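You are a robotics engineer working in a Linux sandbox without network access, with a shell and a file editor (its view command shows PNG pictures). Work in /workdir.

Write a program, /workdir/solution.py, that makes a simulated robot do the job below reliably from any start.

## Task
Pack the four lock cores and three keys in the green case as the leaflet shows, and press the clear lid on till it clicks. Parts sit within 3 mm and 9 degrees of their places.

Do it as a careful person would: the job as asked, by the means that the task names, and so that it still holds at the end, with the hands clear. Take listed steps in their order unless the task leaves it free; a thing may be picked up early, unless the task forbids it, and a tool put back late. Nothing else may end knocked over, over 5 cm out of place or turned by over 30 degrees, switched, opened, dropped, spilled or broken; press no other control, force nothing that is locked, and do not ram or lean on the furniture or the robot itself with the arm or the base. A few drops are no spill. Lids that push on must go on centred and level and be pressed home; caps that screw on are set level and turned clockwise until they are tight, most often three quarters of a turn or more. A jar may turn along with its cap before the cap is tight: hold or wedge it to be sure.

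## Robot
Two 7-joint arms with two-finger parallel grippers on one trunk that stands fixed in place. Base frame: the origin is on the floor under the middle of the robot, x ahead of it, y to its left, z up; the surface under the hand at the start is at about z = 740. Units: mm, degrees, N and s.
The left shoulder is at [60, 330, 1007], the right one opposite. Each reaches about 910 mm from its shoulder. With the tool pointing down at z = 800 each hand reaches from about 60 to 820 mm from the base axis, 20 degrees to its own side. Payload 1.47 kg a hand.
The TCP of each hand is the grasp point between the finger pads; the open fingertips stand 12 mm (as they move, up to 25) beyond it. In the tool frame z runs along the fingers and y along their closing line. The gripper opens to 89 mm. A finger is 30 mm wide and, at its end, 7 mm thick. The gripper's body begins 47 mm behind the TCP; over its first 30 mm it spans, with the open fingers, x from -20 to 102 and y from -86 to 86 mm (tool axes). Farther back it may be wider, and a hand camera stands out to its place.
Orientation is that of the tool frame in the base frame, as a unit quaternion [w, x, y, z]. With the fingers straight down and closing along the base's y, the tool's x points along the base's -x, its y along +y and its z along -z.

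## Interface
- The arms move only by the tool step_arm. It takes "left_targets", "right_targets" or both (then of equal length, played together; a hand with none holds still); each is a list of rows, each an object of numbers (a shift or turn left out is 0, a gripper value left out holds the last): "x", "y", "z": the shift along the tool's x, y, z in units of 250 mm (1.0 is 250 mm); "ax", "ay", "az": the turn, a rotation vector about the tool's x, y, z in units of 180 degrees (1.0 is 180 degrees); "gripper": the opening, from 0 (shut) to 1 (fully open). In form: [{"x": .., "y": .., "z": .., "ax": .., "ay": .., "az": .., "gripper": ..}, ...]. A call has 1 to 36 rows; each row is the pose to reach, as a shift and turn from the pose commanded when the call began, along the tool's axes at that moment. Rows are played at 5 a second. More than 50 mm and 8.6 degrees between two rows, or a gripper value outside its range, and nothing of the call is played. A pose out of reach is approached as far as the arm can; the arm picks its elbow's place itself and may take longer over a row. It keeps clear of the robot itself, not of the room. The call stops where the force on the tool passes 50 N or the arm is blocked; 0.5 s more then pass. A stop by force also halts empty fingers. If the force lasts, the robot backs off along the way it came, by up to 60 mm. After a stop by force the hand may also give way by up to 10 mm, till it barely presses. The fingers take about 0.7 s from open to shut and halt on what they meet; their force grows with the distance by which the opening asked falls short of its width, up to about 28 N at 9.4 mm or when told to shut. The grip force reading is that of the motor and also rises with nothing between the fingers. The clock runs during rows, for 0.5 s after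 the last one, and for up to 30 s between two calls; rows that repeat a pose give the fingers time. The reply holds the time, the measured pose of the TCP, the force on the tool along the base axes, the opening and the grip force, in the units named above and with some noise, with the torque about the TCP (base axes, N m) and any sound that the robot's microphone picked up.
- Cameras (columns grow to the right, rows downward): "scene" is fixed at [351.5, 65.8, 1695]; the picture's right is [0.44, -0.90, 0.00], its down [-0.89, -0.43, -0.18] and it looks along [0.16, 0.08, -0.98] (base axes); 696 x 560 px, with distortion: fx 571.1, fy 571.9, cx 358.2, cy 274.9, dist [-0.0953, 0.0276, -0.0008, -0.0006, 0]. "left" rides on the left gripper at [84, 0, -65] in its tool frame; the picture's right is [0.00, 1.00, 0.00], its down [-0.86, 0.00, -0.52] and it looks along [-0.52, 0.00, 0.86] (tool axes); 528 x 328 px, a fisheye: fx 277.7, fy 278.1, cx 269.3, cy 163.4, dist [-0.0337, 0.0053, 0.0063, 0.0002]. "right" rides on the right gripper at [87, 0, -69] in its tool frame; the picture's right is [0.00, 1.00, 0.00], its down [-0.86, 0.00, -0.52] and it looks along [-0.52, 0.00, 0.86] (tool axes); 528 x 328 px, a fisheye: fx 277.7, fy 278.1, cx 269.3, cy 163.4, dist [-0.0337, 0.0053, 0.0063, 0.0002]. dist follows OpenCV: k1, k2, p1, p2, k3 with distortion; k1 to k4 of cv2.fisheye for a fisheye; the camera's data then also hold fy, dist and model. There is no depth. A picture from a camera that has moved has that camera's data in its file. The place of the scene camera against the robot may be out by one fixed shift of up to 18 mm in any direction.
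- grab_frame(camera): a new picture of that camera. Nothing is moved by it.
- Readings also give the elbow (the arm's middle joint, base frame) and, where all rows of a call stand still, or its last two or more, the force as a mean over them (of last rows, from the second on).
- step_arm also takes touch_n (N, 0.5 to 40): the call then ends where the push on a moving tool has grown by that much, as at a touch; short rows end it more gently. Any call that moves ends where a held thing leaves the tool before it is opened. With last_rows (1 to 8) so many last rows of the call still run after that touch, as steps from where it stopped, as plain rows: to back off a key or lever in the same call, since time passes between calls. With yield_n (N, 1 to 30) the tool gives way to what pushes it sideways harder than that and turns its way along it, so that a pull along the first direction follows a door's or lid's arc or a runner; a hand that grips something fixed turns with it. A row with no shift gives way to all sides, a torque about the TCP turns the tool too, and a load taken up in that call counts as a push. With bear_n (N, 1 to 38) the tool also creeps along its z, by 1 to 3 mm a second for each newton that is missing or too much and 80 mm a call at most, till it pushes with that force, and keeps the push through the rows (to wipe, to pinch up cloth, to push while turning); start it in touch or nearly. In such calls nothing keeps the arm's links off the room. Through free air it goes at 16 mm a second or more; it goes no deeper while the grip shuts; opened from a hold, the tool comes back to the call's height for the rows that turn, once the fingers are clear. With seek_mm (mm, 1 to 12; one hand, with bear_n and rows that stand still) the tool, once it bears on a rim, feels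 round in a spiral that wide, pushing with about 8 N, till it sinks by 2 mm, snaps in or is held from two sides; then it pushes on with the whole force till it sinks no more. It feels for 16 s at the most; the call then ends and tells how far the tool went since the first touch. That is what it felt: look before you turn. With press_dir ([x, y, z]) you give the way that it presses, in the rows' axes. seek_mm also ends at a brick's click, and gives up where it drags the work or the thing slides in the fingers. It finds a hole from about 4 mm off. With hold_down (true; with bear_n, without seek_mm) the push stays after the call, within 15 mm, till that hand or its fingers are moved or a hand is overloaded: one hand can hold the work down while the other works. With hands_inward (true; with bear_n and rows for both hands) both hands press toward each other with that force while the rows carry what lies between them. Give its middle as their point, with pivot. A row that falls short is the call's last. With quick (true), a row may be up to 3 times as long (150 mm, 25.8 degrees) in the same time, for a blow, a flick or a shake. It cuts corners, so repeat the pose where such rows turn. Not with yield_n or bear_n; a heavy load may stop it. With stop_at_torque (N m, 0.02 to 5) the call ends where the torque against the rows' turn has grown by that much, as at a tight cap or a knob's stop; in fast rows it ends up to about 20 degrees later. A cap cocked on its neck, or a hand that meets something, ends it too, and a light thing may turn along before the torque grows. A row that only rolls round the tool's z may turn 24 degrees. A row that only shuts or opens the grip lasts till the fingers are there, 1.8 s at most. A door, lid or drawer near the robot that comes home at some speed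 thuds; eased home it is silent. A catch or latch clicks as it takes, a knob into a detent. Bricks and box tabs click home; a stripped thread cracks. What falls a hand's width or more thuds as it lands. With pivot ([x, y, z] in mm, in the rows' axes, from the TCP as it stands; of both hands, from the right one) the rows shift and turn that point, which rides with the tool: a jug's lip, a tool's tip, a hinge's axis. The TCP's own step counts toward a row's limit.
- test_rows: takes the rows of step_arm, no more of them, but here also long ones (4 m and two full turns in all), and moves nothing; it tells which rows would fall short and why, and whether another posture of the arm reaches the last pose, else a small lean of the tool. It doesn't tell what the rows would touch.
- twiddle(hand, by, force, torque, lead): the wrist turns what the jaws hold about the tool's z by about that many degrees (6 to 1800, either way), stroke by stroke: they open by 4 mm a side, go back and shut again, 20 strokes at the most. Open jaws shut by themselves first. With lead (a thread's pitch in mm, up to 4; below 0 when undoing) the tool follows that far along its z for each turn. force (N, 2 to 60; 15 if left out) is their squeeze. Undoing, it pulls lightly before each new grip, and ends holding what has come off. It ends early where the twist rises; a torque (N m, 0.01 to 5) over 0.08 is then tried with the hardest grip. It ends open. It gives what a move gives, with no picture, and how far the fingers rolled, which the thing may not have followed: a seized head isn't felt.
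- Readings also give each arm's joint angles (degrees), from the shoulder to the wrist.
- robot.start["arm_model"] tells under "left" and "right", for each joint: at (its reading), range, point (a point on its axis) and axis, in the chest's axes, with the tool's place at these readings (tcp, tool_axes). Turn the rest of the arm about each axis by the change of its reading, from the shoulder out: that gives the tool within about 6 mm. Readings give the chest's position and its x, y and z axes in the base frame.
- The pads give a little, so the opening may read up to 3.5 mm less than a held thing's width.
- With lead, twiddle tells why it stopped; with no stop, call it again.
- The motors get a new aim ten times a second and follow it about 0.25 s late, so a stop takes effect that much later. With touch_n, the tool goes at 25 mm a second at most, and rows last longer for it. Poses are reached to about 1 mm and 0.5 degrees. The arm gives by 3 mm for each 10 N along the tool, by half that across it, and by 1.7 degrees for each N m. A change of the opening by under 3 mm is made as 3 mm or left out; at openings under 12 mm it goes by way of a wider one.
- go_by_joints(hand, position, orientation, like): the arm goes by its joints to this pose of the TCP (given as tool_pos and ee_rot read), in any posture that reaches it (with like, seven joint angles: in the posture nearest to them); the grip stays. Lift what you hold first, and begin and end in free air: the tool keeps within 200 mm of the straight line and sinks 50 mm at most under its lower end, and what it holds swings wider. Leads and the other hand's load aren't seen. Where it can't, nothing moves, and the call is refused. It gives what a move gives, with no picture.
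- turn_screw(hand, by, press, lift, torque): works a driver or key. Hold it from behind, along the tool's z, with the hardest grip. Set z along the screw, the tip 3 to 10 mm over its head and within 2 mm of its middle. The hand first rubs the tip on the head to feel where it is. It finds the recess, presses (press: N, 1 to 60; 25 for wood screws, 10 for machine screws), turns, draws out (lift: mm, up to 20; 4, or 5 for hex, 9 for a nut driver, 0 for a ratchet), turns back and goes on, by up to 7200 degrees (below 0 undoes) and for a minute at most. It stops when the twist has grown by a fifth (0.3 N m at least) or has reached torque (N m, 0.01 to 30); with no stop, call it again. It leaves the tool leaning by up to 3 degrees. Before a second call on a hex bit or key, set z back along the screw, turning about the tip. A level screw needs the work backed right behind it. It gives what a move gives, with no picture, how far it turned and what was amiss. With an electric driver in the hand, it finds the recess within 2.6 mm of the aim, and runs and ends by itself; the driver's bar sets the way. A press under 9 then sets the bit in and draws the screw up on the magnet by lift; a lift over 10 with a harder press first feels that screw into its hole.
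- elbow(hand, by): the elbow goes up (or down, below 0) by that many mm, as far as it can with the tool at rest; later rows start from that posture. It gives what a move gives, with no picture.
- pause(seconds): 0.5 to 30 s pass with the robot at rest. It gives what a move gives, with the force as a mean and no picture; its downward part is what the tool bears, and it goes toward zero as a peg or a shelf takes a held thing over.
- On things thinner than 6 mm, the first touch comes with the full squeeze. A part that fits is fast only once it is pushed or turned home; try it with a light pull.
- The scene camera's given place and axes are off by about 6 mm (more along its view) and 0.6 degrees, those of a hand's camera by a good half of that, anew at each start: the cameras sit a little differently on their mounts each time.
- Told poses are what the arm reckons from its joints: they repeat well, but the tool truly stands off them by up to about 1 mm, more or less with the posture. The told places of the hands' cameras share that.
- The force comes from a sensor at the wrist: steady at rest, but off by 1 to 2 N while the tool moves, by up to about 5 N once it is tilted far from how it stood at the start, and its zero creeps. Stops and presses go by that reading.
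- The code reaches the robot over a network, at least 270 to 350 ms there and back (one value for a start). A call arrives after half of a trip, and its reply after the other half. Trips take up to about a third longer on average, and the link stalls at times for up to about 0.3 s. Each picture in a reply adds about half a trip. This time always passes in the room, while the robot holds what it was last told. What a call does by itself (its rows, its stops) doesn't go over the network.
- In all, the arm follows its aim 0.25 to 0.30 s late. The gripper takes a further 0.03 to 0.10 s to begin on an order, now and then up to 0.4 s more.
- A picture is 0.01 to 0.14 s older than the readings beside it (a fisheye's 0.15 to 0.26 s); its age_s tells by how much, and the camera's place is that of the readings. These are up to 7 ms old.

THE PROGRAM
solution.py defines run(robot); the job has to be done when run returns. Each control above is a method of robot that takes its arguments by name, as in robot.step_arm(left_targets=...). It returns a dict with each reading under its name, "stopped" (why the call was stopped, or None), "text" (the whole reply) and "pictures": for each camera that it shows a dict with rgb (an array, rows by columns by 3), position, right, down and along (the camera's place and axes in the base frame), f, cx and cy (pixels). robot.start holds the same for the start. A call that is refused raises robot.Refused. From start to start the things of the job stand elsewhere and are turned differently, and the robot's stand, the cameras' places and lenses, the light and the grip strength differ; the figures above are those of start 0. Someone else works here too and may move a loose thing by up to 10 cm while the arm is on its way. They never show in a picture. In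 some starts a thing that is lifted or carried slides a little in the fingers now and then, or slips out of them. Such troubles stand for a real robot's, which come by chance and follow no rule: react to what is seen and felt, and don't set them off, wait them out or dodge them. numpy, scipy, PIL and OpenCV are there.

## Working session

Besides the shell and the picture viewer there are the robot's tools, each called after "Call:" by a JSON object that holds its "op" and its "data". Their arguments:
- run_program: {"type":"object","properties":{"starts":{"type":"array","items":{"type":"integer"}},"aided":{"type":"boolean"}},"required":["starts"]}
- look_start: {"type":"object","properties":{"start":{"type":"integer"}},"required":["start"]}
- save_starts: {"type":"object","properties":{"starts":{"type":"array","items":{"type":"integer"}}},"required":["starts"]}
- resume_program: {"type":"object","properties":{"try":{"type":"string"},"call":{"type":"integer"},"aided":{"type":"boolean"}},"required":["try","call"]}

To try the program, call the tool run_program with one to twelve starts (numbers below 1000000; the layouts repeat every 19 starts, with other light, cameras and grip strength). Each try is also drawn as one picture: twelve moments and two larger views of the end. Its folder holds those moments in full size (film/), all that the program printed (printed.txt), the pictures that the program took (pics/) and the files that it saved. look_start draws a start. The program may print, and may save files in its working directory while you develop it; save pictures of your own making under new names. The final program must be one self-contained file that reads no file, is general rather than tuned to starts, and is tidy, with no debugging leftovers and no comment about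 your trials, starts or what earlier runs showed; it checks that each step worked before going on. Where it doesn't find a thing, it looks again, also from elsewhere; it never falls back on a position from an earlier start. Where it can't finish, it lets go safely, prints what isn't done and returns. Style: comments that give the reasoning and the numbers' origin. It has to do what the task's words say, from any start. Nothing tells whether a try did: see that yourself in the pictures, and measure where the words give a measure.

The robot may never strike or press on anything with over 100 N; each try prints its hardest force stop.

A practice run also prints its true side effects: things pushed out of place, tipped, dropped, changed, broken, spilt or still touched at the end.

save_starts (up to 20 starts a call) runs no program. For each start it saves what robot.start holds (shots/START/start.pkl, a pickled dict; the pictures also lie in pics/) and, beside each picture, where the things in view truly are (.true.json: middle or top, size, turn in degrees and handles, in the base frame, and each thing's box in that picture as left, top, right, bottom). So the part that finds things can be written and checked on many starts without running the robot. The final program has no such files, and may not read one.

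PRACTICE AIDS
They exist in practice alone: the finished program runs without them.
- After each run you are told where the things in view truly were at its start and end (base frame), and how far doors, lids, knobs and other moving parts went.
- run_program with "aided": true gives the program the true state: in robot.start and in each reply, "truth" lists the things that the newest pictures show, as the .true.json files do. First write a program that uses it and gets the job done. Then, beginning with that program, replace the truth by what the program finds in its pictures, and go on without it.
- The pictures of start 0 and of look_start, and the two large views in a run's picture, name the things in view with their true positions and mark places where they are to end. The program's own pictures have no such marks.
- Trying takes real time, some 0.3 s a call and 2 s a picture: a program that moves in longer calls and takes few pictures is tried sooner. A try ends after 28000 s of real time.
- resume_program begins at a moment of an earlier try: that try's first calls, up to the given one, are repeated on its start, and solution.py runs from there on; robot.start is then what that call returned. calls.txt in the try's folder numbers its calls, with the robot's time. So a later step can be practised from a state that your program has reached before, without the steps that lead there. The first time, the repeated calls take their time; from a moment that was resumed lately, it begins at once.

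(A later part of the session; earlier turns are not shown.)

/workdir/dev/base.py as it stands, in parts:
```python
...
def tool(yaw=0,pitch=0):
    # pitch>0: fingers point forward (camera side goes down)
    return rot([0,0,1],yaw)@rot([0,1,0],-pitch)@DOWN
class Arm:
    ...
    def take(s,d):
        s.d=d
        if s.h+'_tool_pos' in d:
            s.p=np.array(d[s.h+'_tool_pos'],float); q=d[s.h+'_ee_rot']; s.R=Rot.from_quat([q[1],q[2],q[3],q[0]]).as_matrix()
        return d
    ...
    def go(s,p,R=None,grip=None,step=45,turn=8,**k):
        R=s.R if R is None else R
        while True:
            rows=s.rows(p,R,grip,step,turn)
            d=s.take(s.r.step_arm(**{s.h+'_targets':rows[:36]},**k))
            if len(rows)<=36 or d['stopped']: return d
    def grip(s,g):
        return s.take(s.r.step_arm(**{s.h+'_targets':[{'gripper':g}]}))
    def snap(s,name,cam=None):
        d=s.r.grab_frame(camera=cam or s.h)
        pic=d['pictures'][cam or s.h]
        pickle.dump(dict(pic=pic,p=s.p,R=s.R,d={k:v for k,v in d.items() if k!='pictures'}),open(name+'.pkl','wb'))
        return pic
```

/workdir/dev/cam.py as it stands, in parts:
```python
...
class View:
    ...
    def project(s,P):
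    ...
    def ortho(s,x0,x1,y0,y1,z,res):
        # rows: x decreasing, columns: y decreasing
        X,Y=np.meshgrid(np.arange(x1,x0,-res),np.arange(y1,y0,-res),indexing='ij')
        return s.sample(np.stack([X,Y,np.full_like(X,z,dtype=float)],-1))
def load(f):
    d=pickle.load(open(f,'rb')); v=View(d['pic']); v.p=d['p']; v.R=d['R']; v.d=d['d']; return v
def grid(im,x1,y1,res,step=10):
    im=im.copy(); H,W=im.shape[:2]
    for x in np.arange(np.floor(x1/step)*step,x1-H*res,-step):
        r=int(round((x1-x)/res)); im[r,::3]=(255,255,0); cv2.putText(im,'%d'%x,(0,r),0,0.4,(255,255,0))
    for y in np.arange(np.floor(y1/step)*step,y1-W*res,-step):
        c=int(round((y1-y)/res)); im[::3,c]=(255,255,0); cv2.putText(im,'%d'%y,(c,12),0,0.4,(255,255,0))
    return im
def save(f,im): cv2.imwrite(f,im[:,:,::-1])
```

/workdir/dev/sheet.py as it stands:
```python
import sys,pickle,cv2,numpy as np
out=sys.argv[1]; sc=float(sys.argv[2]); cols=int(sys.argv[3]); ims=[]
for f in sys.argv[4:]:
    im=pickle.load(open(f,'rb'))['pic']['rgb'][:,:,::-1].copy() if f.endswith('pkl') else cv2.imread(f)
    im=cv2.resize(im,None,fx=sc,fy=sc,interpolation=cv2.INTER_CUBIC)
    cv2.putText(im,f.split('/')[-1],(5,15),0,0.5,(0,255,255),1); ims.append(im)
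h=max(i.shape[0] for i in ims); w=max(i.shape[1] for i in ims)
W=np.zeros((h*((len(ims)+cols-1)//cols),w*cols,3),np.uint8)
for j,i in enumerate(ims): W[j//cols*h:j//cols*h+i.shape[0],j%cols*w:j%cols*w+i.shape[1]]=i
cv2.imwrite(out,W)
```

View /workdir/v/s1.png

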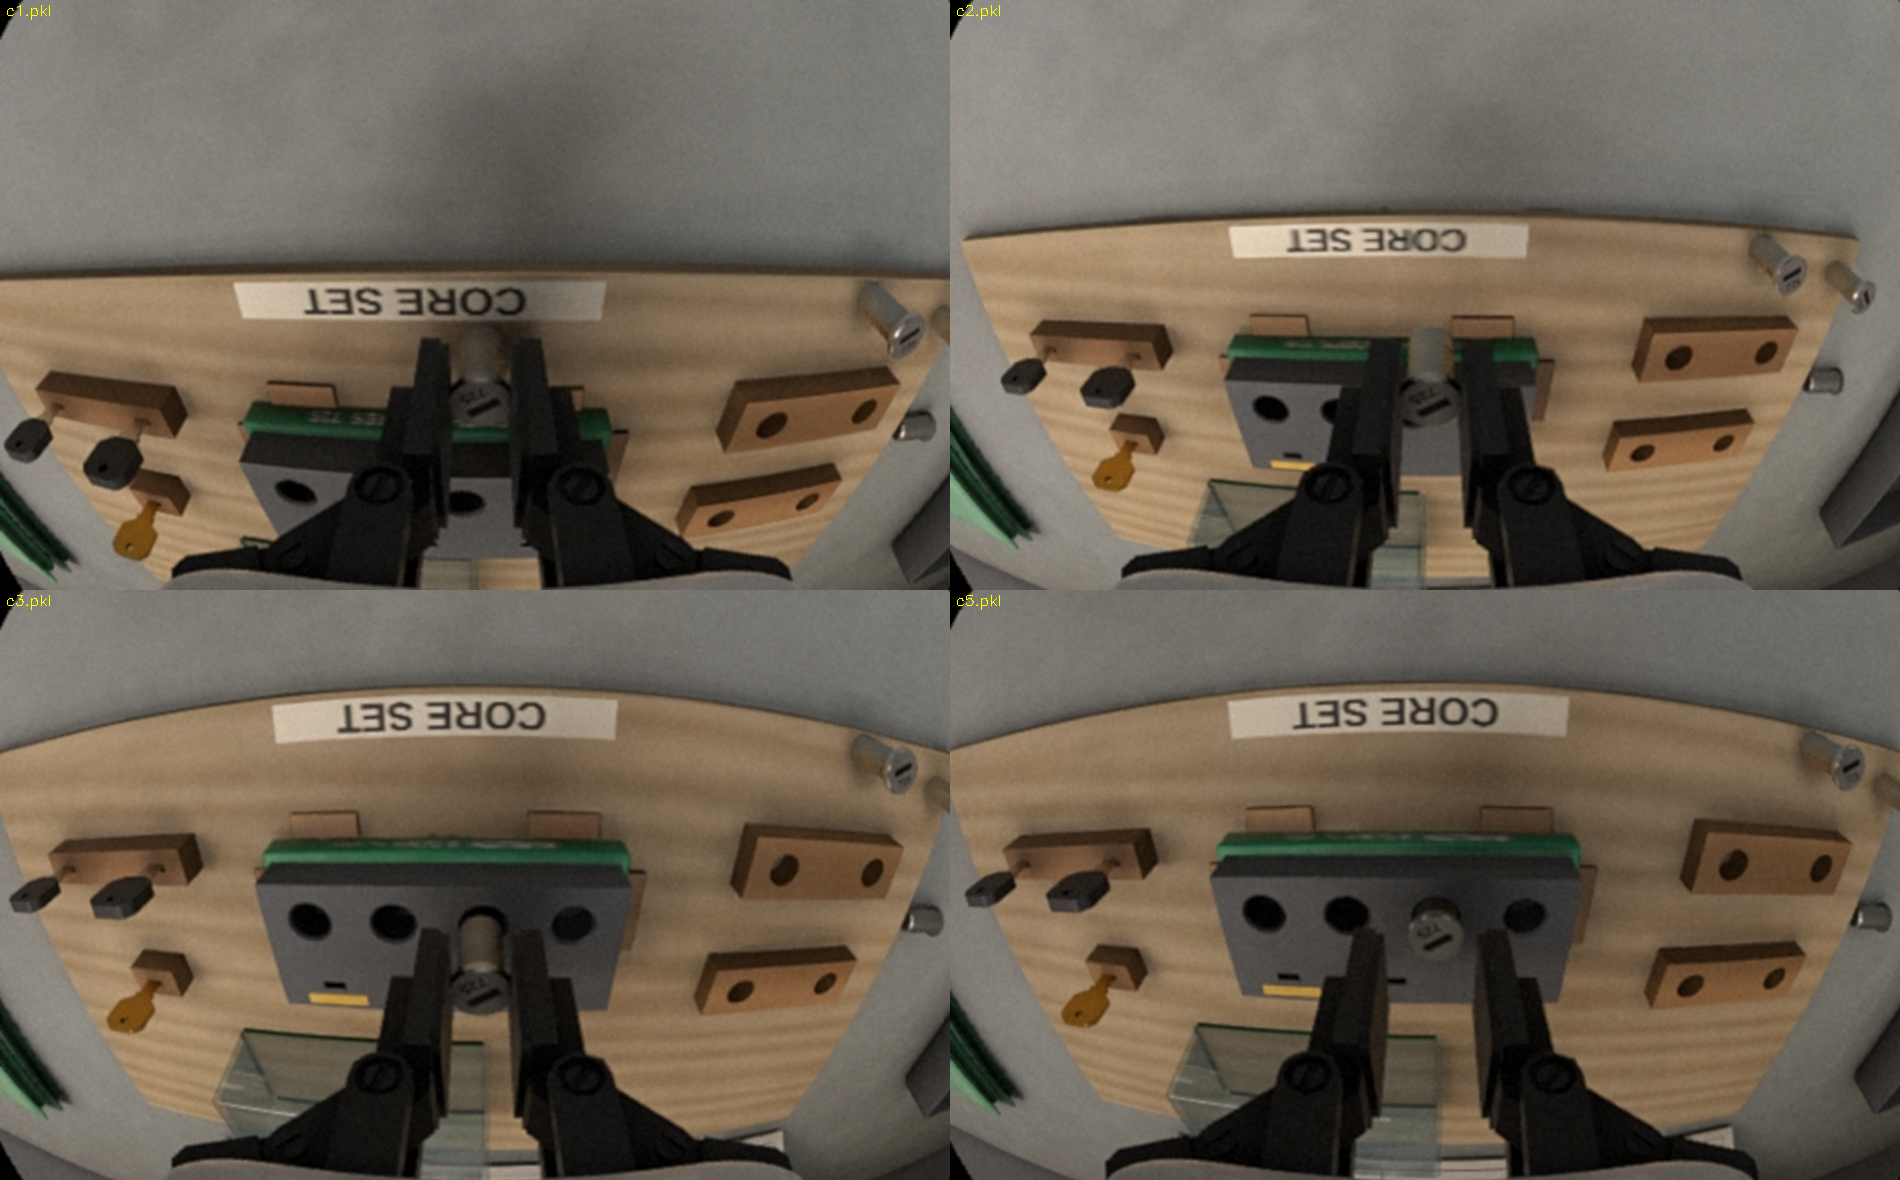

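View /workdir/v/s2.png

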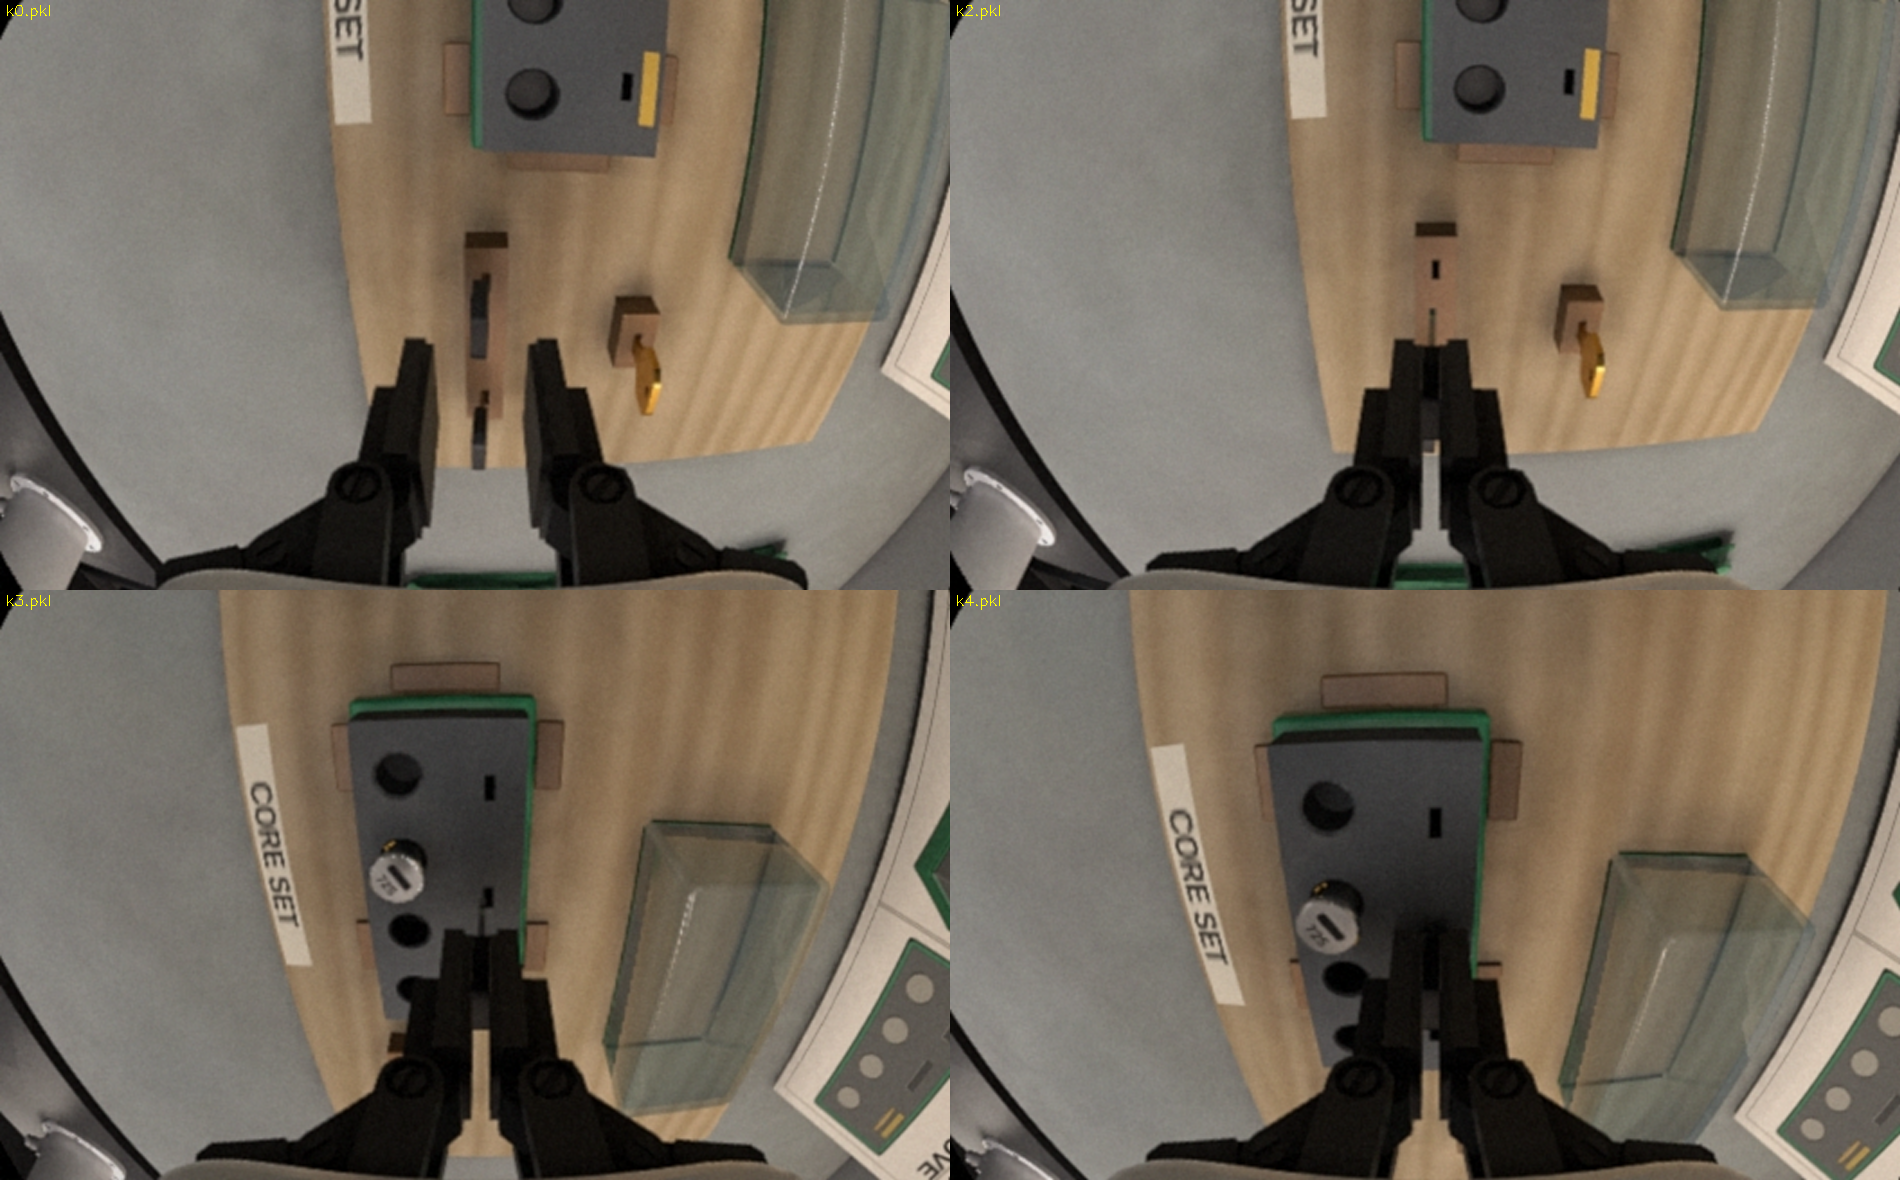

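```bash
cd /workdir; cat > dev/e3.py <<'EOF'
def show(A,tag):
    d=A.d; h=A.h
    print(tag,A.p.round(1),'F',d[h+'_force'],'M',d[h+'_moment'],'w',d[h+'_gripper_width'],d[h+'_finger_force'],'|',[l[:150] for l in d['text'].split('\n') if not l.startswith(('left','right','chest','clock'))],[k for k in d if not k.startswith(('left','right','chest','clock','text','truth','pict','stopped'))])
def truth(A,name,near=None):
    d=A.r.grab_frame(camera=A.h)
    for t in d['truth']:
        if name in t['name'] and (near is None or np.hypot(*(np.array(t['centre'][:2])-near[:2]))<25): print('   T',t['name'],t['centre'],t['yaw'],t['tilt'],t['foot_top_z'])
def run(robot):
    R=Arm(robot,'right')
    cp,cR=R.p.copy(),R.R.copy()
    def cmd(p,Q,hold=0,**k):
        nonlocal cp,cR
        R.p,R.R=cp,cR
        rows=R.rows(p,Q,**k); rows+=rows[-1:]*hold
        R.take(robot.step_arm(right_targets=rows)); cp,cR=np.array(p,float),Q
        e=lambda:(R.p-cp).round(1).tolist()+np.degrees(Rot.from_matrix(R.R@cR.T).as_rotvec()).round(1).tolist()
        out=[e()]
        for i in range(2):
            R.take(robot.pause(seconds=0.5)); out.append(e())
        print(p,hold,out)
    cmd([500,-50,900],tool()); cmd([540,50,850],tool()); cmd([540,50,830],tool(),step=5)
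    for dx in [0.3,0.6,0.9,1.2,1.5,1.0,0.5,0]: cmd([540+dx,50,830],tool())
    for dy in [0.5,1,1.5,1,0.5,0]: cmd([540,50+dy,830],tool())
    for dz in [2,4,6,8]: cmd([540,50,830-dz],tool())
    cmd([540,50,860],tool(-90)); cmd([540,70,840],tool(-90),hold=3); cmd([550,70,840],tool(-90),hold=3); cmd([550,70,830],tool(-90),step=2)
    # lid
    R.go([643,25,860],tool(-89),grip=76/89); R.snap('l0'); R.go([643,25,797],tool(-89)); R.snap('l1'); R.grip(0); show(R,'lid')
    R.go([643,25,870]); R.snap('l2'); truth(R,'lid')
    R.go([540,70,870],tool(-90)); R.go([540,70,850],tool(-90)); R.snap('l3'); R.go([540,70,828],tool(-90)); R.snap('l4'); truth(R,'lid')
    R.go([540,70,800],step=2,touch_n=5); show(R,'touch'); R.snap('l5'); truth(R,'lid')
    for f in [10,20,30,38]:
        R.take(robot.step_arm(right_targets=[{}]*8,bear_n=f)); show(R,'bear %d'%f); truth(R,'lid')
    R.grip(76/89); R.go(R.p+[0,0,60]); R.snap('l6'); truth(R,'lid'); R.go([520,70,900],tool(0)); R.snap('l7'); R.go([470,70,860],tool(0,20)); R.snap('l8')
EOF
cat dev/base.py dev/e3.py > solution.py
```

```text
(no output)
```

Call:
{"op": "run_program", "data": {"starts": [0], "aided": true}}

```text
start 0: the program ran to its end; ended at 146 s after 108 calls; force stops 0; side effects: none; picture: runs/005_start0/film.png
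truly, at the start (base frame, mm): matched core middle [477.0, 283.0, 762.0], turned 47.0 degrees; matched core middle [467.0, 228.0, 762.0], turned 121.0 degrees; matched core middle [551.0, 319.0, 747.0], turned -3.0 degrees; matched core middle [483.0, 90.0, 762.0], turned -57.0 degrees; black-headed key middle [514.0, -40.0, 773.0], turned -90.0 degrees; black-headed key middle [514.0, -95.0, 773.0], turned -90.0 degrees; fitting key middle [574.0, -67.0, 773.0], turned -90.0 degrees; case lid middle [643.0, 25.0, 772.0], turned -89.0 degrees; green crew t-shirt middle [594.0, 609.0, 797.0], its own corners (two of the hem, then the upper outer ends) [[503.0, 645.0, 746.0], [542.0, 615.0, 745.0], [487.0, 520.0, 754.0], [505.0, 580.0, 745.0]], the middle of its top edge [632.0, 604.0, 841.0], 11% lying open; shirt basket middle [590.0, 610.0, 762.0], turned 90.0 degrees; core case middle [540.0, 70.0, 762.0], turned -90.0 degrees; core set kit board middle [590.0, 70.0, 751.0], turned -90.0 degrees; folded green t-shirt middle [624.0, -444.0, 769.0], turned -89.0 degrees
truly, at the end (base frame, mm): matched core middle [477.0, 283.0, 762.0], turned 47.0 degrees; matched core middle [467.0, 228.0, 762.0], turned 120.0 degrees; matched core middle [551.0, 319.0, 747.0], turned -3.0 degrees; matched core middle [483.0, 90.0, 762.0], turned -57.0 degrees; black-headed key middle [514.0, -40.0, 773.0], turned -90.0 degrees; black-headed key middle [514.0, -95.0, 773.0], turned -90.0 degrees; fitting key middle [574.0, -67.0, 773.0], turned -90.0 degrees; case lid middle [541.0, 71.0, 785.0], turned -90.0 degrees; core case middle [541.0, 71.0, 762.0], turned -90.0 degrees; core set kit board middle [590.0, 70.0, 751.0], turned -90.0 degrees; green crew t-shirt middle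 [594.0, 609.0, 797.0], its own corners (two of the hem, then the upper outer ends) [[503.0, 645.0, 746.0], [542.0, 615.0, 745.0], [487.0, 520.0, 754.0], [505.0, 580.0, 745.0]], the middle of its top edge [632.0, 604.0, 841.0], 11% lying open; shirt basket middle [590.0, 610.0, 762.0], turned 90.0 degrees; core set leaflet middle [848.0, 103.0, 873.0], turned -89.0 degrees
, [-0.5, 0.0, -0.2, 0.0, -0.1, -0.1], [-0.5, 0.0, -0.2, 0.0, -0.1, -0.1]]
[540, 50.5, 830] 0 [[-0.5, 0.5, -0.2, 0.0, -0.1, -0.1], [-0.5, 0.5, -0.2, 0.0, -0.1, -0.1], [-0.5, 0.5, -0.2, 0.0, -0.1, -0.1]]
[540, 50, 830] 0 [[0.1, 0.1, 0.0, 0.0, -0.1, -0.1], [0.1, 0.1, 0.0, 0.0, -0.1, -0.1], [0.1, 0.1, 0.0, 0.0, -0.1, -0.1]]
[540, 50, 828] 0 [[0.1, 0.3, -0.5, 0.0, -0.1, -0.1], [0.1, 0.3, -0.2, 0.0, -0.1, -0.1], [0.1, 0.3, -0.2, 0.0, -0.1, -0.1]]
[540, 50, 826] 0 [[-0.7, -0.4, -0.5, 0.0, 0.0, -0.1], [-0.6, -0.3, -0.2, 0.0, -0.1, -0.1], [-0.6, -0.3, -0.2, 0.0, -0.1, -0.1]]
[540, 50, 824] 0 [[-0.7, -0.2, -0.7, 0.0, 0.0, -0.1], [-0.6, -0.1, -0.4, 0.0, -0.1, -0.1], [-0.6, -0.1, -0.5, 0.0, -0.1, -0.1]]
[540, 50, 822] 0 [[-0.3, -0.5, -0.6, -0.1, 0.0, -0.1], [-0.5, -0.1, -0.4, 0.0, 0.0, -0.1], [-0.5, -0.1, -0.4, 0.0, 0.0, -0.1]]
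[540, 50, 860] 0 [[-0.2, 0.3, -0.1, 0.0, -0.2, -0.0], [-0.4, 0.3, 0.1, 0.1, -0.1, -0.0], [-0.4, 0.3, 0.1, 0.1, -0.1, -0.0]]
[540, 70, 840] 3 [[-0.4, -0.2, -0.5, 0.1, -0.1, -0.0], [-0.4, -0.1, -0.5, 0.1, -0.1, -0.0], [-0.4, -0.1, -0.5, 0.1, -0.1, -0.0]]
[550, 70, 840] 3 [[-0.2, 0.1, -0.4, 0.1, -0.1, -0.0], [-0.3, 0.1, -0.4, 0.1, -0.1, -0.0], [-0.3, 0.1, -0.4, 0.1, -0.1, -0.0]]
[550, 70, 830] 0 [[0.4, 0.4, -0.2, 0.1, -0.1, -0.0], [0.3, 0.3, -0.3, 0.1, -0.1, -0.0], [0.3, 0.3, -0.3, 0.1, -0.1, -0.0]]
lid [643.9  25.  798. ] F [0.5, 0.2, 0.0] M [-0.03, 0.04, 0.0] w 58.8 27.9 | [] []
   T case lid [642.0, 25.0, 845.0] -89.0 0 [821.0, 868.0]
   T case lid [539.0, 69.0, 802.0] -90.0 0 [778.0, 826.0]
touch [540.1  70.6 811.5] F [0.2, -0.3, 0.7] M [0.03, 0.05, 0.0] w 58.8 27.8 | ["stopped in row 11 (right hand): the force on the tool changed by as much as was asked; the commanded pose now lies on the row's line, as far along as "] []
   T case lid [540.0, 71.0, 786.0] -90.0 0 [762.0, 810.0]
bear 10 [540.6  70.7 811.2] F [-2.0, -2.3, 8.8] M [-0.02, 0.16, 0.01] w 58.8 28.2 | [] []
   T case lid [540.0, 71.0, 786.0] -90.0 0 [762.0, 809.0]
bear 20 [540.8  70.5 810. ] F [-7.1, -6.7, 20.0] M [-0.14, 0.33, 0.05] w 58.8 28.0 | ['heard: snap'] ['heard']
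   T case lid [540.0, 71.0, 785.0] -90.0 0 [761.0, 808.0]
bear 30 [541.5  70.6 809.7] F [-11.2, -9.9, 29.2] M [-0.19, 0.45, 0.03] w 58.8 27.8 | [] []
   T case lid [541.0, 71.0, 784.0] -90.0 0 [761.0, 808.0]
bear 38 [541.3  74.2 794.8] F [-10.8, -5.6, 30.6] M [-0.09, 0.45, -0.06] w 58.8 28.2 | [] []
   T case lid [541.0, 71.0, 784.0] -90.0 0 [761.0, 808.0]
   T case lid [541.0, 71.0, 785.0] -90.0 0 [761.0, 808.0]
```

```bash
cd /workdir/runs/005_start0; head -18 printed.txt; python3 ../../dev/sheet.py ../../v/s1.png 1.8 2 l0.pkl l2.pkl l4.pkl l5.pkl l7.pkl l8.pkl
```

```text
[500, -50, 900] 0 [[0.0, 0.4, 0.3, -0.1, 0.0, -0.1], [-0.4, -0.4, 0.1, 0.0, -0.1, -0.1], [-0.4, -0.4, 0.1, 0.0, -0.1, -0.1]]
[540, 50, 850] 0 [[0.2, 0.2, 0.3, -0.1, 0.0, -0.1], [-0.1, -0.1, -0.1, 0.0, -0.1, -0.1], [-0.1, -0.1, -0.1, 0.0, -0.1, -0.1]]
[540, 50, 830] 0 [[-0.3, -0.3, -0.5, 0.0, 0.0, -0.1], [-0.3, -0.3, -0.1, 0.0, -0.1, -0.1], [-0.3, -0.3, -0.2, 0.0, -0.1, -0.1]]
[540.3, 50, 830] 0 [[-0.6, -0.3, -0.2, 0.0, -0.1, -0.1], [-0.6, -0.3, -0.2, 0.0, -0.1, -0.1], [-0.6, -0.3, -0.2, 0.0, -0.1, -0.1]]
[540.6, 50, 830] 0 [[0.0, 0.4, -0.1, 0.0, -0.1, -0.1], [0.0, 0.4, -0.1, 0.0, -0.1, -0.1], [0.0, 0.4, -0.1, 0.0, -0.1, -0.1]]
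[540.9, 50, 830] 0 [[-0.3, 0.4, -0.1, 0.0, -0.1, -0.1], [-0.3, 0.4, -0.1, 0.0, -0.1, -0.1], [-0.3, 0.4, -0.1, 0.0, -0.1, -0.1]]
[541.2, 50, 830] 0 [[-0.6, 0.4, -0.1, 0.0, -0.1, -0.1], [-0.6, 0.4, -0.1, 0.0, -0.1, -0.1], [-0.6, 0.4, -0.1, 0.0, -0.1, -0.1]]
[541.5, 50, 830] 0 [[0.4, -0.6, -0.4, 0.0, 0.0, -0.1], [0.5, -0.4, -0.3, 0.0, -0.1, -0.1], [0.5, -0.4, -0.3, 0.0, -0.1, -0.1]]
[541.0, 50, 830] 0 [[-0.8, 0.3, -0.2, 0.0, -0.1, -0.1], [-0.7, 0.1, -0.3, 0.0, -0.1, -0.1], [-0.7, 0.1, -0.3, 0.0, -0.1, -0.1]]
[540.5, 50, 830] 0 [[-0.2, 0.1, -0.3, 0.0, -0.1, -0.1], [-0.2, 0.1, -0.3, 0.0, -0.1, -0.1], [-0.2, 0.1, -0.3, 0.0, -0.1, -0.1]]
[540, 50, 830] 0 [[-0.3, -0.2, -0.2, 0.0, -0.1, -0.1], [-0.4, -0.3, -0.3, 0.0, -0.1, -0.1], [-0.4, -0.3, -0.3, 0.0, -0.1, -0.1]]
[540, 50.5, 830] 0 [[0.1, 0.3, -0.2, 0.0, 0.0, -0.1], [0.1, -0.3, 0.0, 0.0, -0.1, -0.1], [0.1, -0.4, 0.0, 0.0, -0.1, -0.1]]
[540, 51, 830] 0 [[-0.6, 0.2, -0.2, 0.0, -0.1, -0.1], [-0.5, 0.0, -0.2, 0.0, -0.1, -0.1], [-0.5, 0.0, -0.2, 0.0, -0.1, -0.1]]
[540, 51.5, 830] 0 [[-0.5, -0.5, -0.2, 0.0, -0.1, -0.1], [-0.5, -0.5, -0.2, 0.0, -0.1, -0.1], [-0.5, -0.5, -0.2, 0.0, -0.1, -0.1]]
[540, 51, 830] 0 [[-0.5, 0.0, -0.2, 0.0, -0.1, -0.1], [-0.5, 0.0, -0.2, 0.0, -0.1, -0.1], [-0.5, 0.0, -0.2, 0.0, -0.1, -0.1]]
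[540, 50.5, 830] 0 [[-0.5, 0.5, -0.2, 0.0, -0.1, -0.1], [-0.5, 0.5, -0.2, 0.0, -0.1, -0.1], [-0.5, 0.5, -0.2, 0.0, -0.1, -0.1]]
[540, 50, 830] 0 [[0.1, 0.1, 0.0, 0.0, -0.1, -0.1], [0.1, 0.1, 0.0, 0.0, -0.1, -0.1], [0.1, 0.1, 0.0, 0.0, -0.1, -0.1]]
[540, 50, 828] 0 [[0.1, 0.3, -0.5, 0.0, -0.1, -0.1], [0.1, 0.3, -0.2, 0.0, -0.1, -0.1], [0.1, 0.3, -0.2, 0.0, -0.1, -0.1]]
```

View /workdir/v/s1.png

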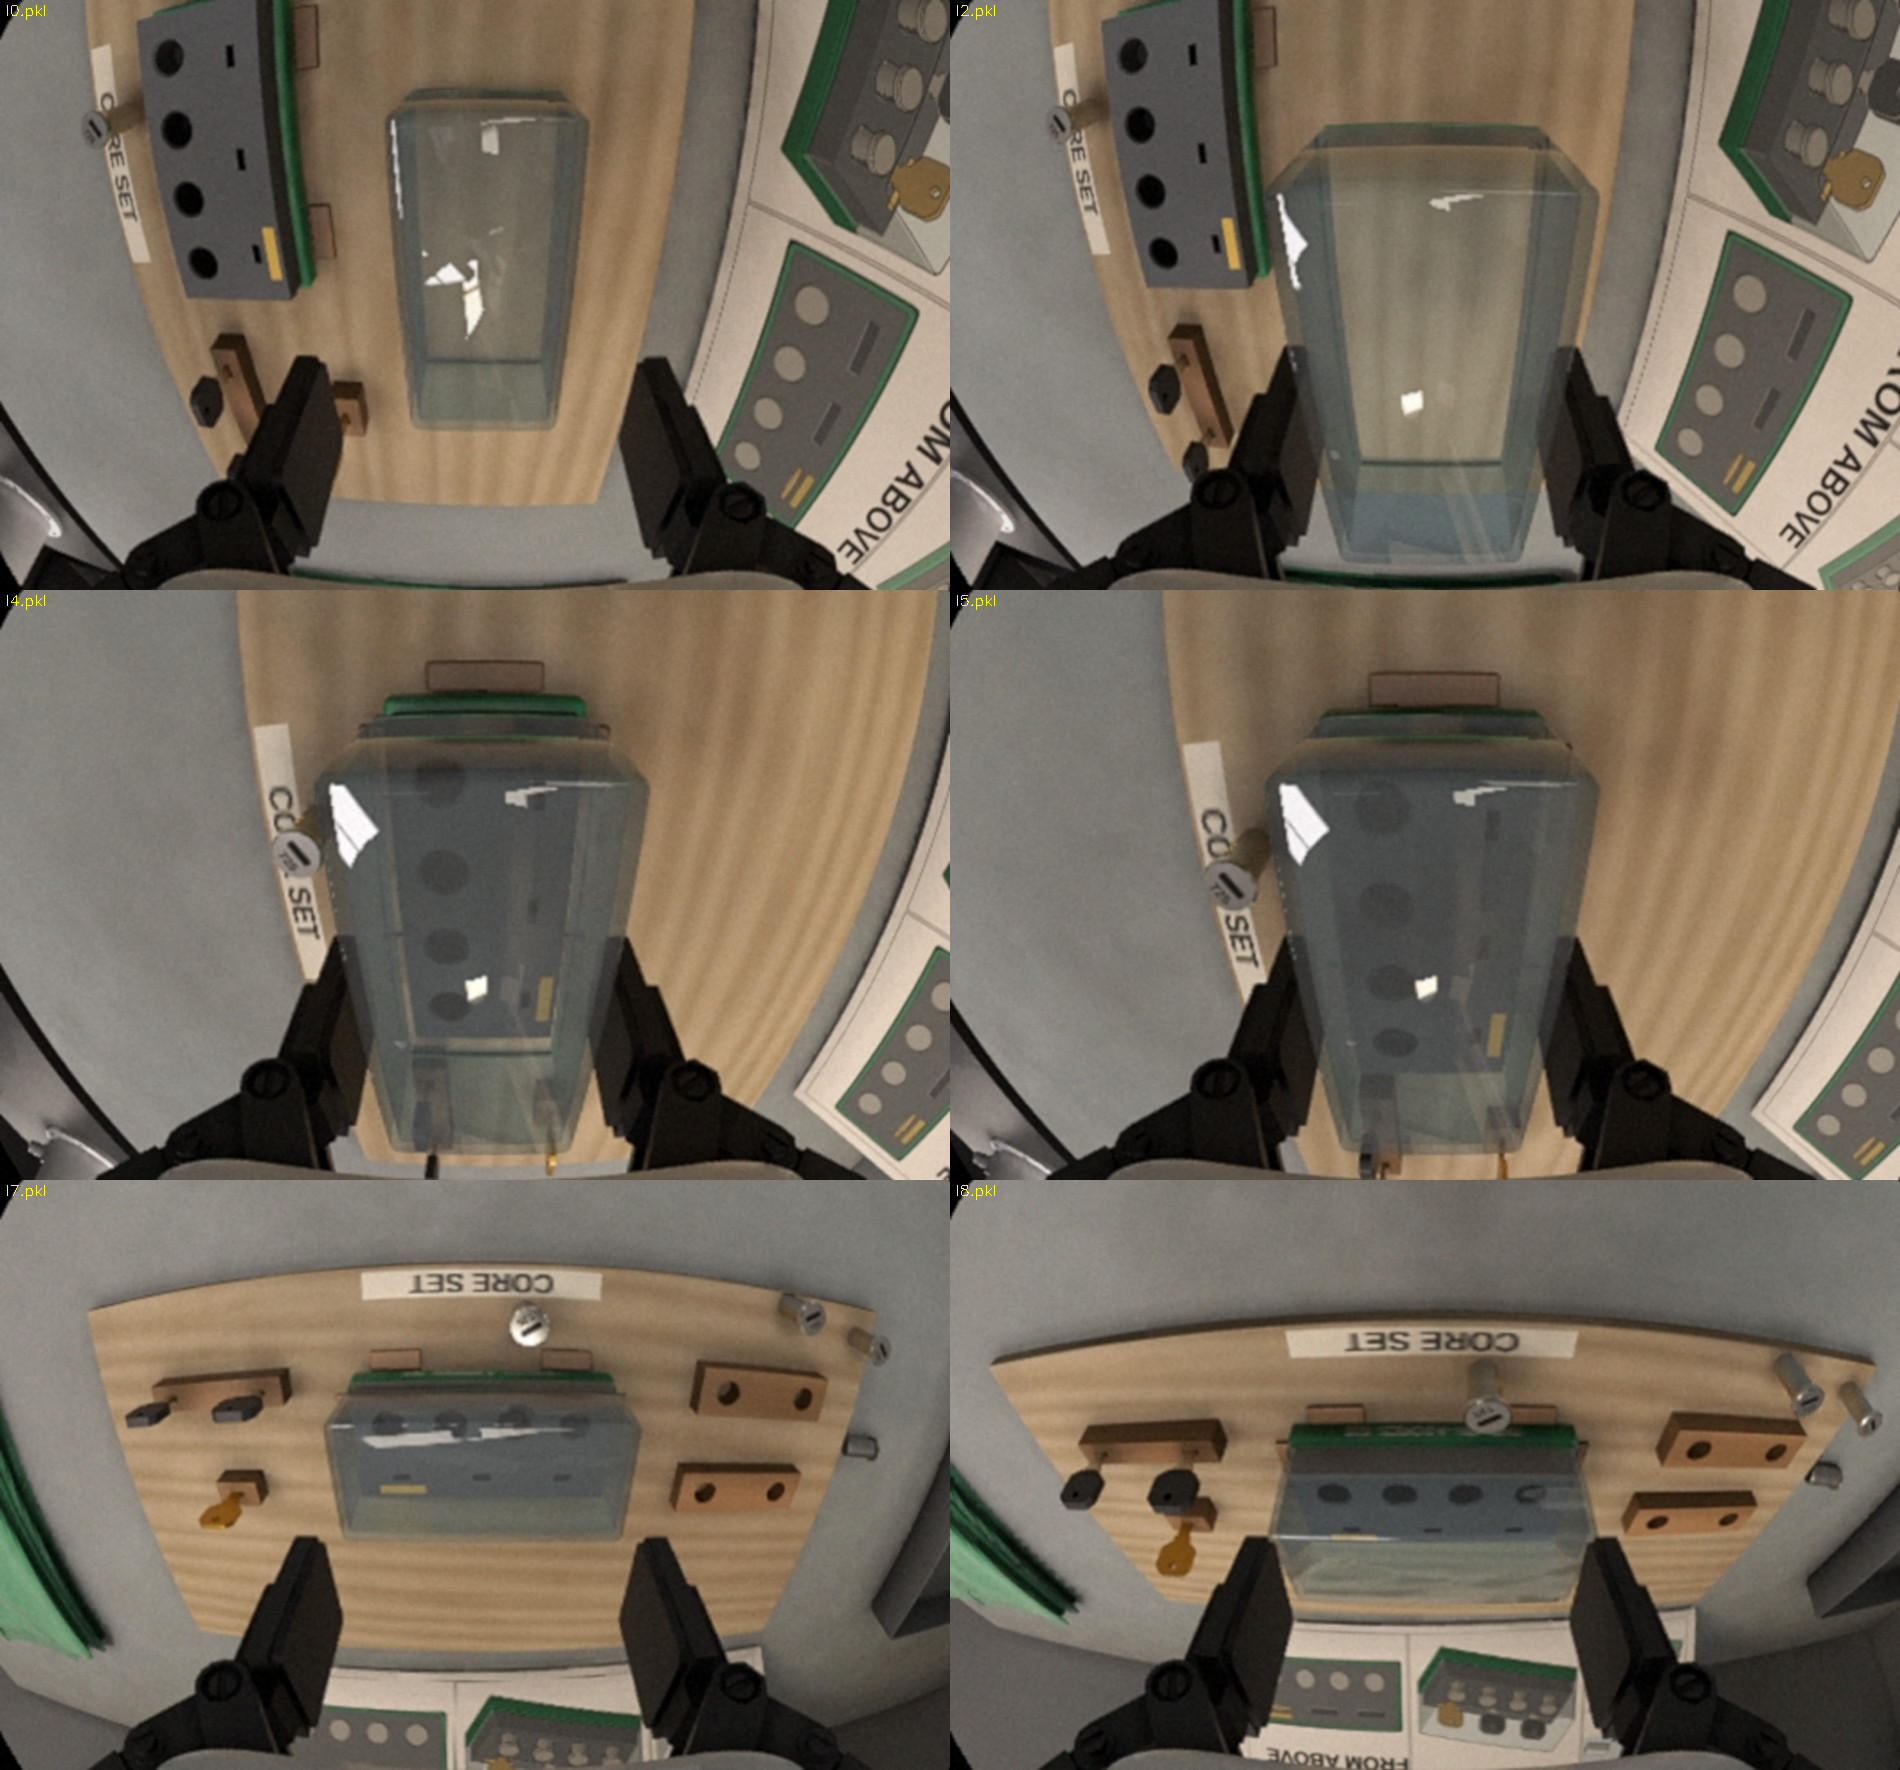

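```bash
cd /workdir/dev; cat > ba0.py <<'EOF'
from cam import *
from scipy.optimize import least_squares
import copy
def seg(a,b,step=2,trim=1.0):
    a,b=np.array(a,float),np.array(b,float); L=np.linalg.norm(b-a); n=max(1,int((L-2*trim)/step)+1)
    t=np.linspace(trim/L,1-trim/L,n) if n>1 else np.array([.5])
    return t
def rect(cx,cy,hx,hy,ns):
    c=np.array([[hx,-hy],[hx,hy],[-hx,hy],[-hx,-hy]])+[cx,cy]; P=[];N=[]
    for i in range(4):
        a,b=c[i],c[(i+1)%4]; n=ns[i%2]; t=(np.arange(n)+1)/(n+1)
        P.append(a+t[:,None]*(b-a)); d=(b-a)/np.linalg.norm(b-a); N.append(np.tile(d,(n,1)))
    return np.vstack(P),np.vstack(N)
def circ(cx,cy,r,n=16):
    a=np.arange(n)*2*np.pi/n; return np.c_[cx+r*np.cos(a),cy+r*np.sin(a)],np.c_[-np.sin(a),np.cos(a)]
names='fx fy hx hp hr sx sp shx shy tx ty thx thy'.split()
d0=np.array([25.3,57.5,-13,27.5,7.2,13,37.5,1.5,3.8,19.5,-37.5,2.6,11])
def model(d):
    fx,fy,hx,hp,hr,sx,sp,shx,shy,tx,ty,thx,thy=d
    parts=[(rect(0,0,fx,fy,(24,10)),0)]+[(circ(hx,hp*k,hr),1) for k in(-1.5,-.5,.5,1.5)]+[(rect(sx,sp*k,shx,shy,(4,1)),1) for k in(-1,0,1)]+[(rect(tx,ty,thx,thy,(8,2)),-1)]
    P=np.vstack([p[0][0] for p in parts]);T=np.vstack([p[0][1] for p in parts]);S=np.concatenate([np.full(len(p[0][0]),p[1]) for p in parts])
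    return np.c_[P,np.zeros(len(P))],np.c_[T,np.zeros(len(P))],S
def corr(v,m):
    w=copy.copy(v); w.C=v.C+v.A@m[:3]; w.A=v.A@Rot.from_rotvec(np.radians(m[3:])).as_matrix(); return w
def edges(v,P,T,S,reach):
    uv=v.project(P); t=v.project(P+0.3*T)-uv; t/=np.linalg.norm(t,axis=1,keepdims=True); n=np.c_[-t[:,1],t[:,0]]
    o=np.arange(-reach-1,reach+1.01,0.5); img=cv2.GaussianBlur(v.rgb.astype(np.float32),(0,0),0.7)
    q=(uv[:,None]+o[None,:,None]*n[:,None]).astype(np.float32)
    pr=cv2.remap(img,q[...,0],q[...,1],cv2.INTER_CUBIC); g=pr[:,2:]-pr[:,:-2]; o=o[1:-1]
    s=np.where(S[:,None]==0,np.linalg.norm(g,axis=2)/1.73,S[:,None]*g.mean(2))
    k=s[:,1:-1].argmax(1)+1; i=np.arange(len(P)); a,b,c=s[i,k-1],s[i,k],s[i,k+1]
    ok=(b>=a)&(b>=c)&(b>3)&(uv[:,0]>5)&(uv[:,0]<523)&(uv[:,1]>5)&(uv[:,1]<310)
    off=o[k]+0.25*(a-c)/np.minimum(a-2*b+c,-1e-6)
    return uv+off[:,None]*n,n,ok
fs=['003_start0/'+n for n in 'a0 a1 a2 a3 a4 a5 a6 a7 a12'.split()]+['005_start0/l0','005_start0/l2','004_start0/c1']
V=[load('../runs/'+f+'.pkl') for f in fs]
x=np.r_[np.zeros(6),540,70,776,0,d0]
def world(x):
    P,T,S=model(x[10:]); R=Rot.from_euler('z',x[9],degrees=True).as_matrix(); return P@R.T+x[6:9],T@R.T,S
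for reach in [8,6,4,3,2,2,1.5]:
    P,T,S=world(x); E=[edges(corr(v,x[:6]),P,T,S,reach) for v in V]
    def res(y):
        P,T,S=world(y)
        return np.concatenate([(((corr(v,y[:6]).project(P)-e)*n).sum(1))[ok] for v,(e,n,ok) in zip(V,E)]+[(y[10:]-d0)*(10 if reach>4 else 0.01),[(y[8]-776)*1]])
    r=least_squares(res,x,loss='cauchy',f_scale=reach/6); x=r.x
    print(reach,x[:10].round(2),np.median(abs(r.fun)).round(3))
print(dict(zip(names,x[10:].round(2).tolist())))
P,T,S=world(x); ims=[]
for f,v,(e,n,ok) in zip(fs,V,E):
    rr=((corr(v,x[:6]).project(P)-e)*n).sum(1); print(f,ok.sum(),np.median(abs(rr[ok])).round(2))
ims=[grid(np.clip(corr(V[i],x[:6]).ortho(505,575,0,140,x[8],0.1)*2.0,0,255).astype(np.uint8),575,140,0.1) for i in (2,9)]
save('../v/o1.png',np.vstack(ims)); np.save('m0.npy',x)
EOF
python3 ba0.py
```

```text
8 [ 2.1000e-01  2.9700e+00 -5.4300e+00  7.0000e-02  4.5000e-01 -2.4000e-01
  5.4046e+02  7.1100e+01  7.7605e+02  5.0000e-02] 0.495
6 [ 4.6000e-01  2.4500e+00 -5.7100e+00 -4.0000e-02  3.6000e-01 -2.6000e-01
  5.4022e+02  7.1100e+01  7.7597e+02  2.0000e-02] 0.297
4 [ 3.5000e-01  2.4400e+00 -5.6000e+00 -5.0000e-02  3.7000e-01 -2.6000e-01
  5.4021e+02  7.1050e+01  7.7598e+02  1.0000e-02] 0.275
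3 [ 4.7000e-01  2.4000e+00 -5.6200e+00 -6.0000e-02  3.4000e-01 -2.6000e-01
  5.4020e+02  7.1070e+01  7.7599e+02  1.0000e-02] 0.253
2 [ 4.0000e-01  2.4100e+00 -5.4800e+00 -6.0000e-02  3.5000e-01 -2.7000e-01
  5.4023e+02  7.1010e+01  7.7597e+02  1.0000e-02] 0.232
2 [ 3.9000e-01  2.4000e+00 -5.4700e+00 -6.0000e-02  3.5000e-01 -2.7000e-01
  5.4022e+02  7.1000e+01  7.7596e+02 -0.0000e+00] 0.23
1.5 [ 3.6000e-01  2.4300e+00 -5.4100e+00 -5.0000e-02  3.5000e-01 -2.7000e-01
  5.4023e+02  7.0980e+01  7.7598e+02  0.0000e+00] 0.225
{'fx': 26.0, 'fy': 58.93, 'hx': -12.02, 'hp': 27.98, 'hr': 7.31, 'sx': 15.04, 'sp': 37.97, 'shx': 1.41, 'shy': 4.0, 'tx': 21.73, 'ty': -38.03, 'thx': 2.4, 'thy': 11.2}
003_start0/a0 178 0.16
003_start0/a1 178 0.22
003_start0/a2 177 0.24
003_start0/a3 154 0.17
003_start0/a4 151 0.24
003_start0/a5 169 0.17
003_start0/a6 163 0.14
003_start0/a7 74 1.22
003_start0/a12 154 0.41
005_start0/l0 166 0.24
005_start0/l2 168 0.17
004_start0/c1 71 0.61
```

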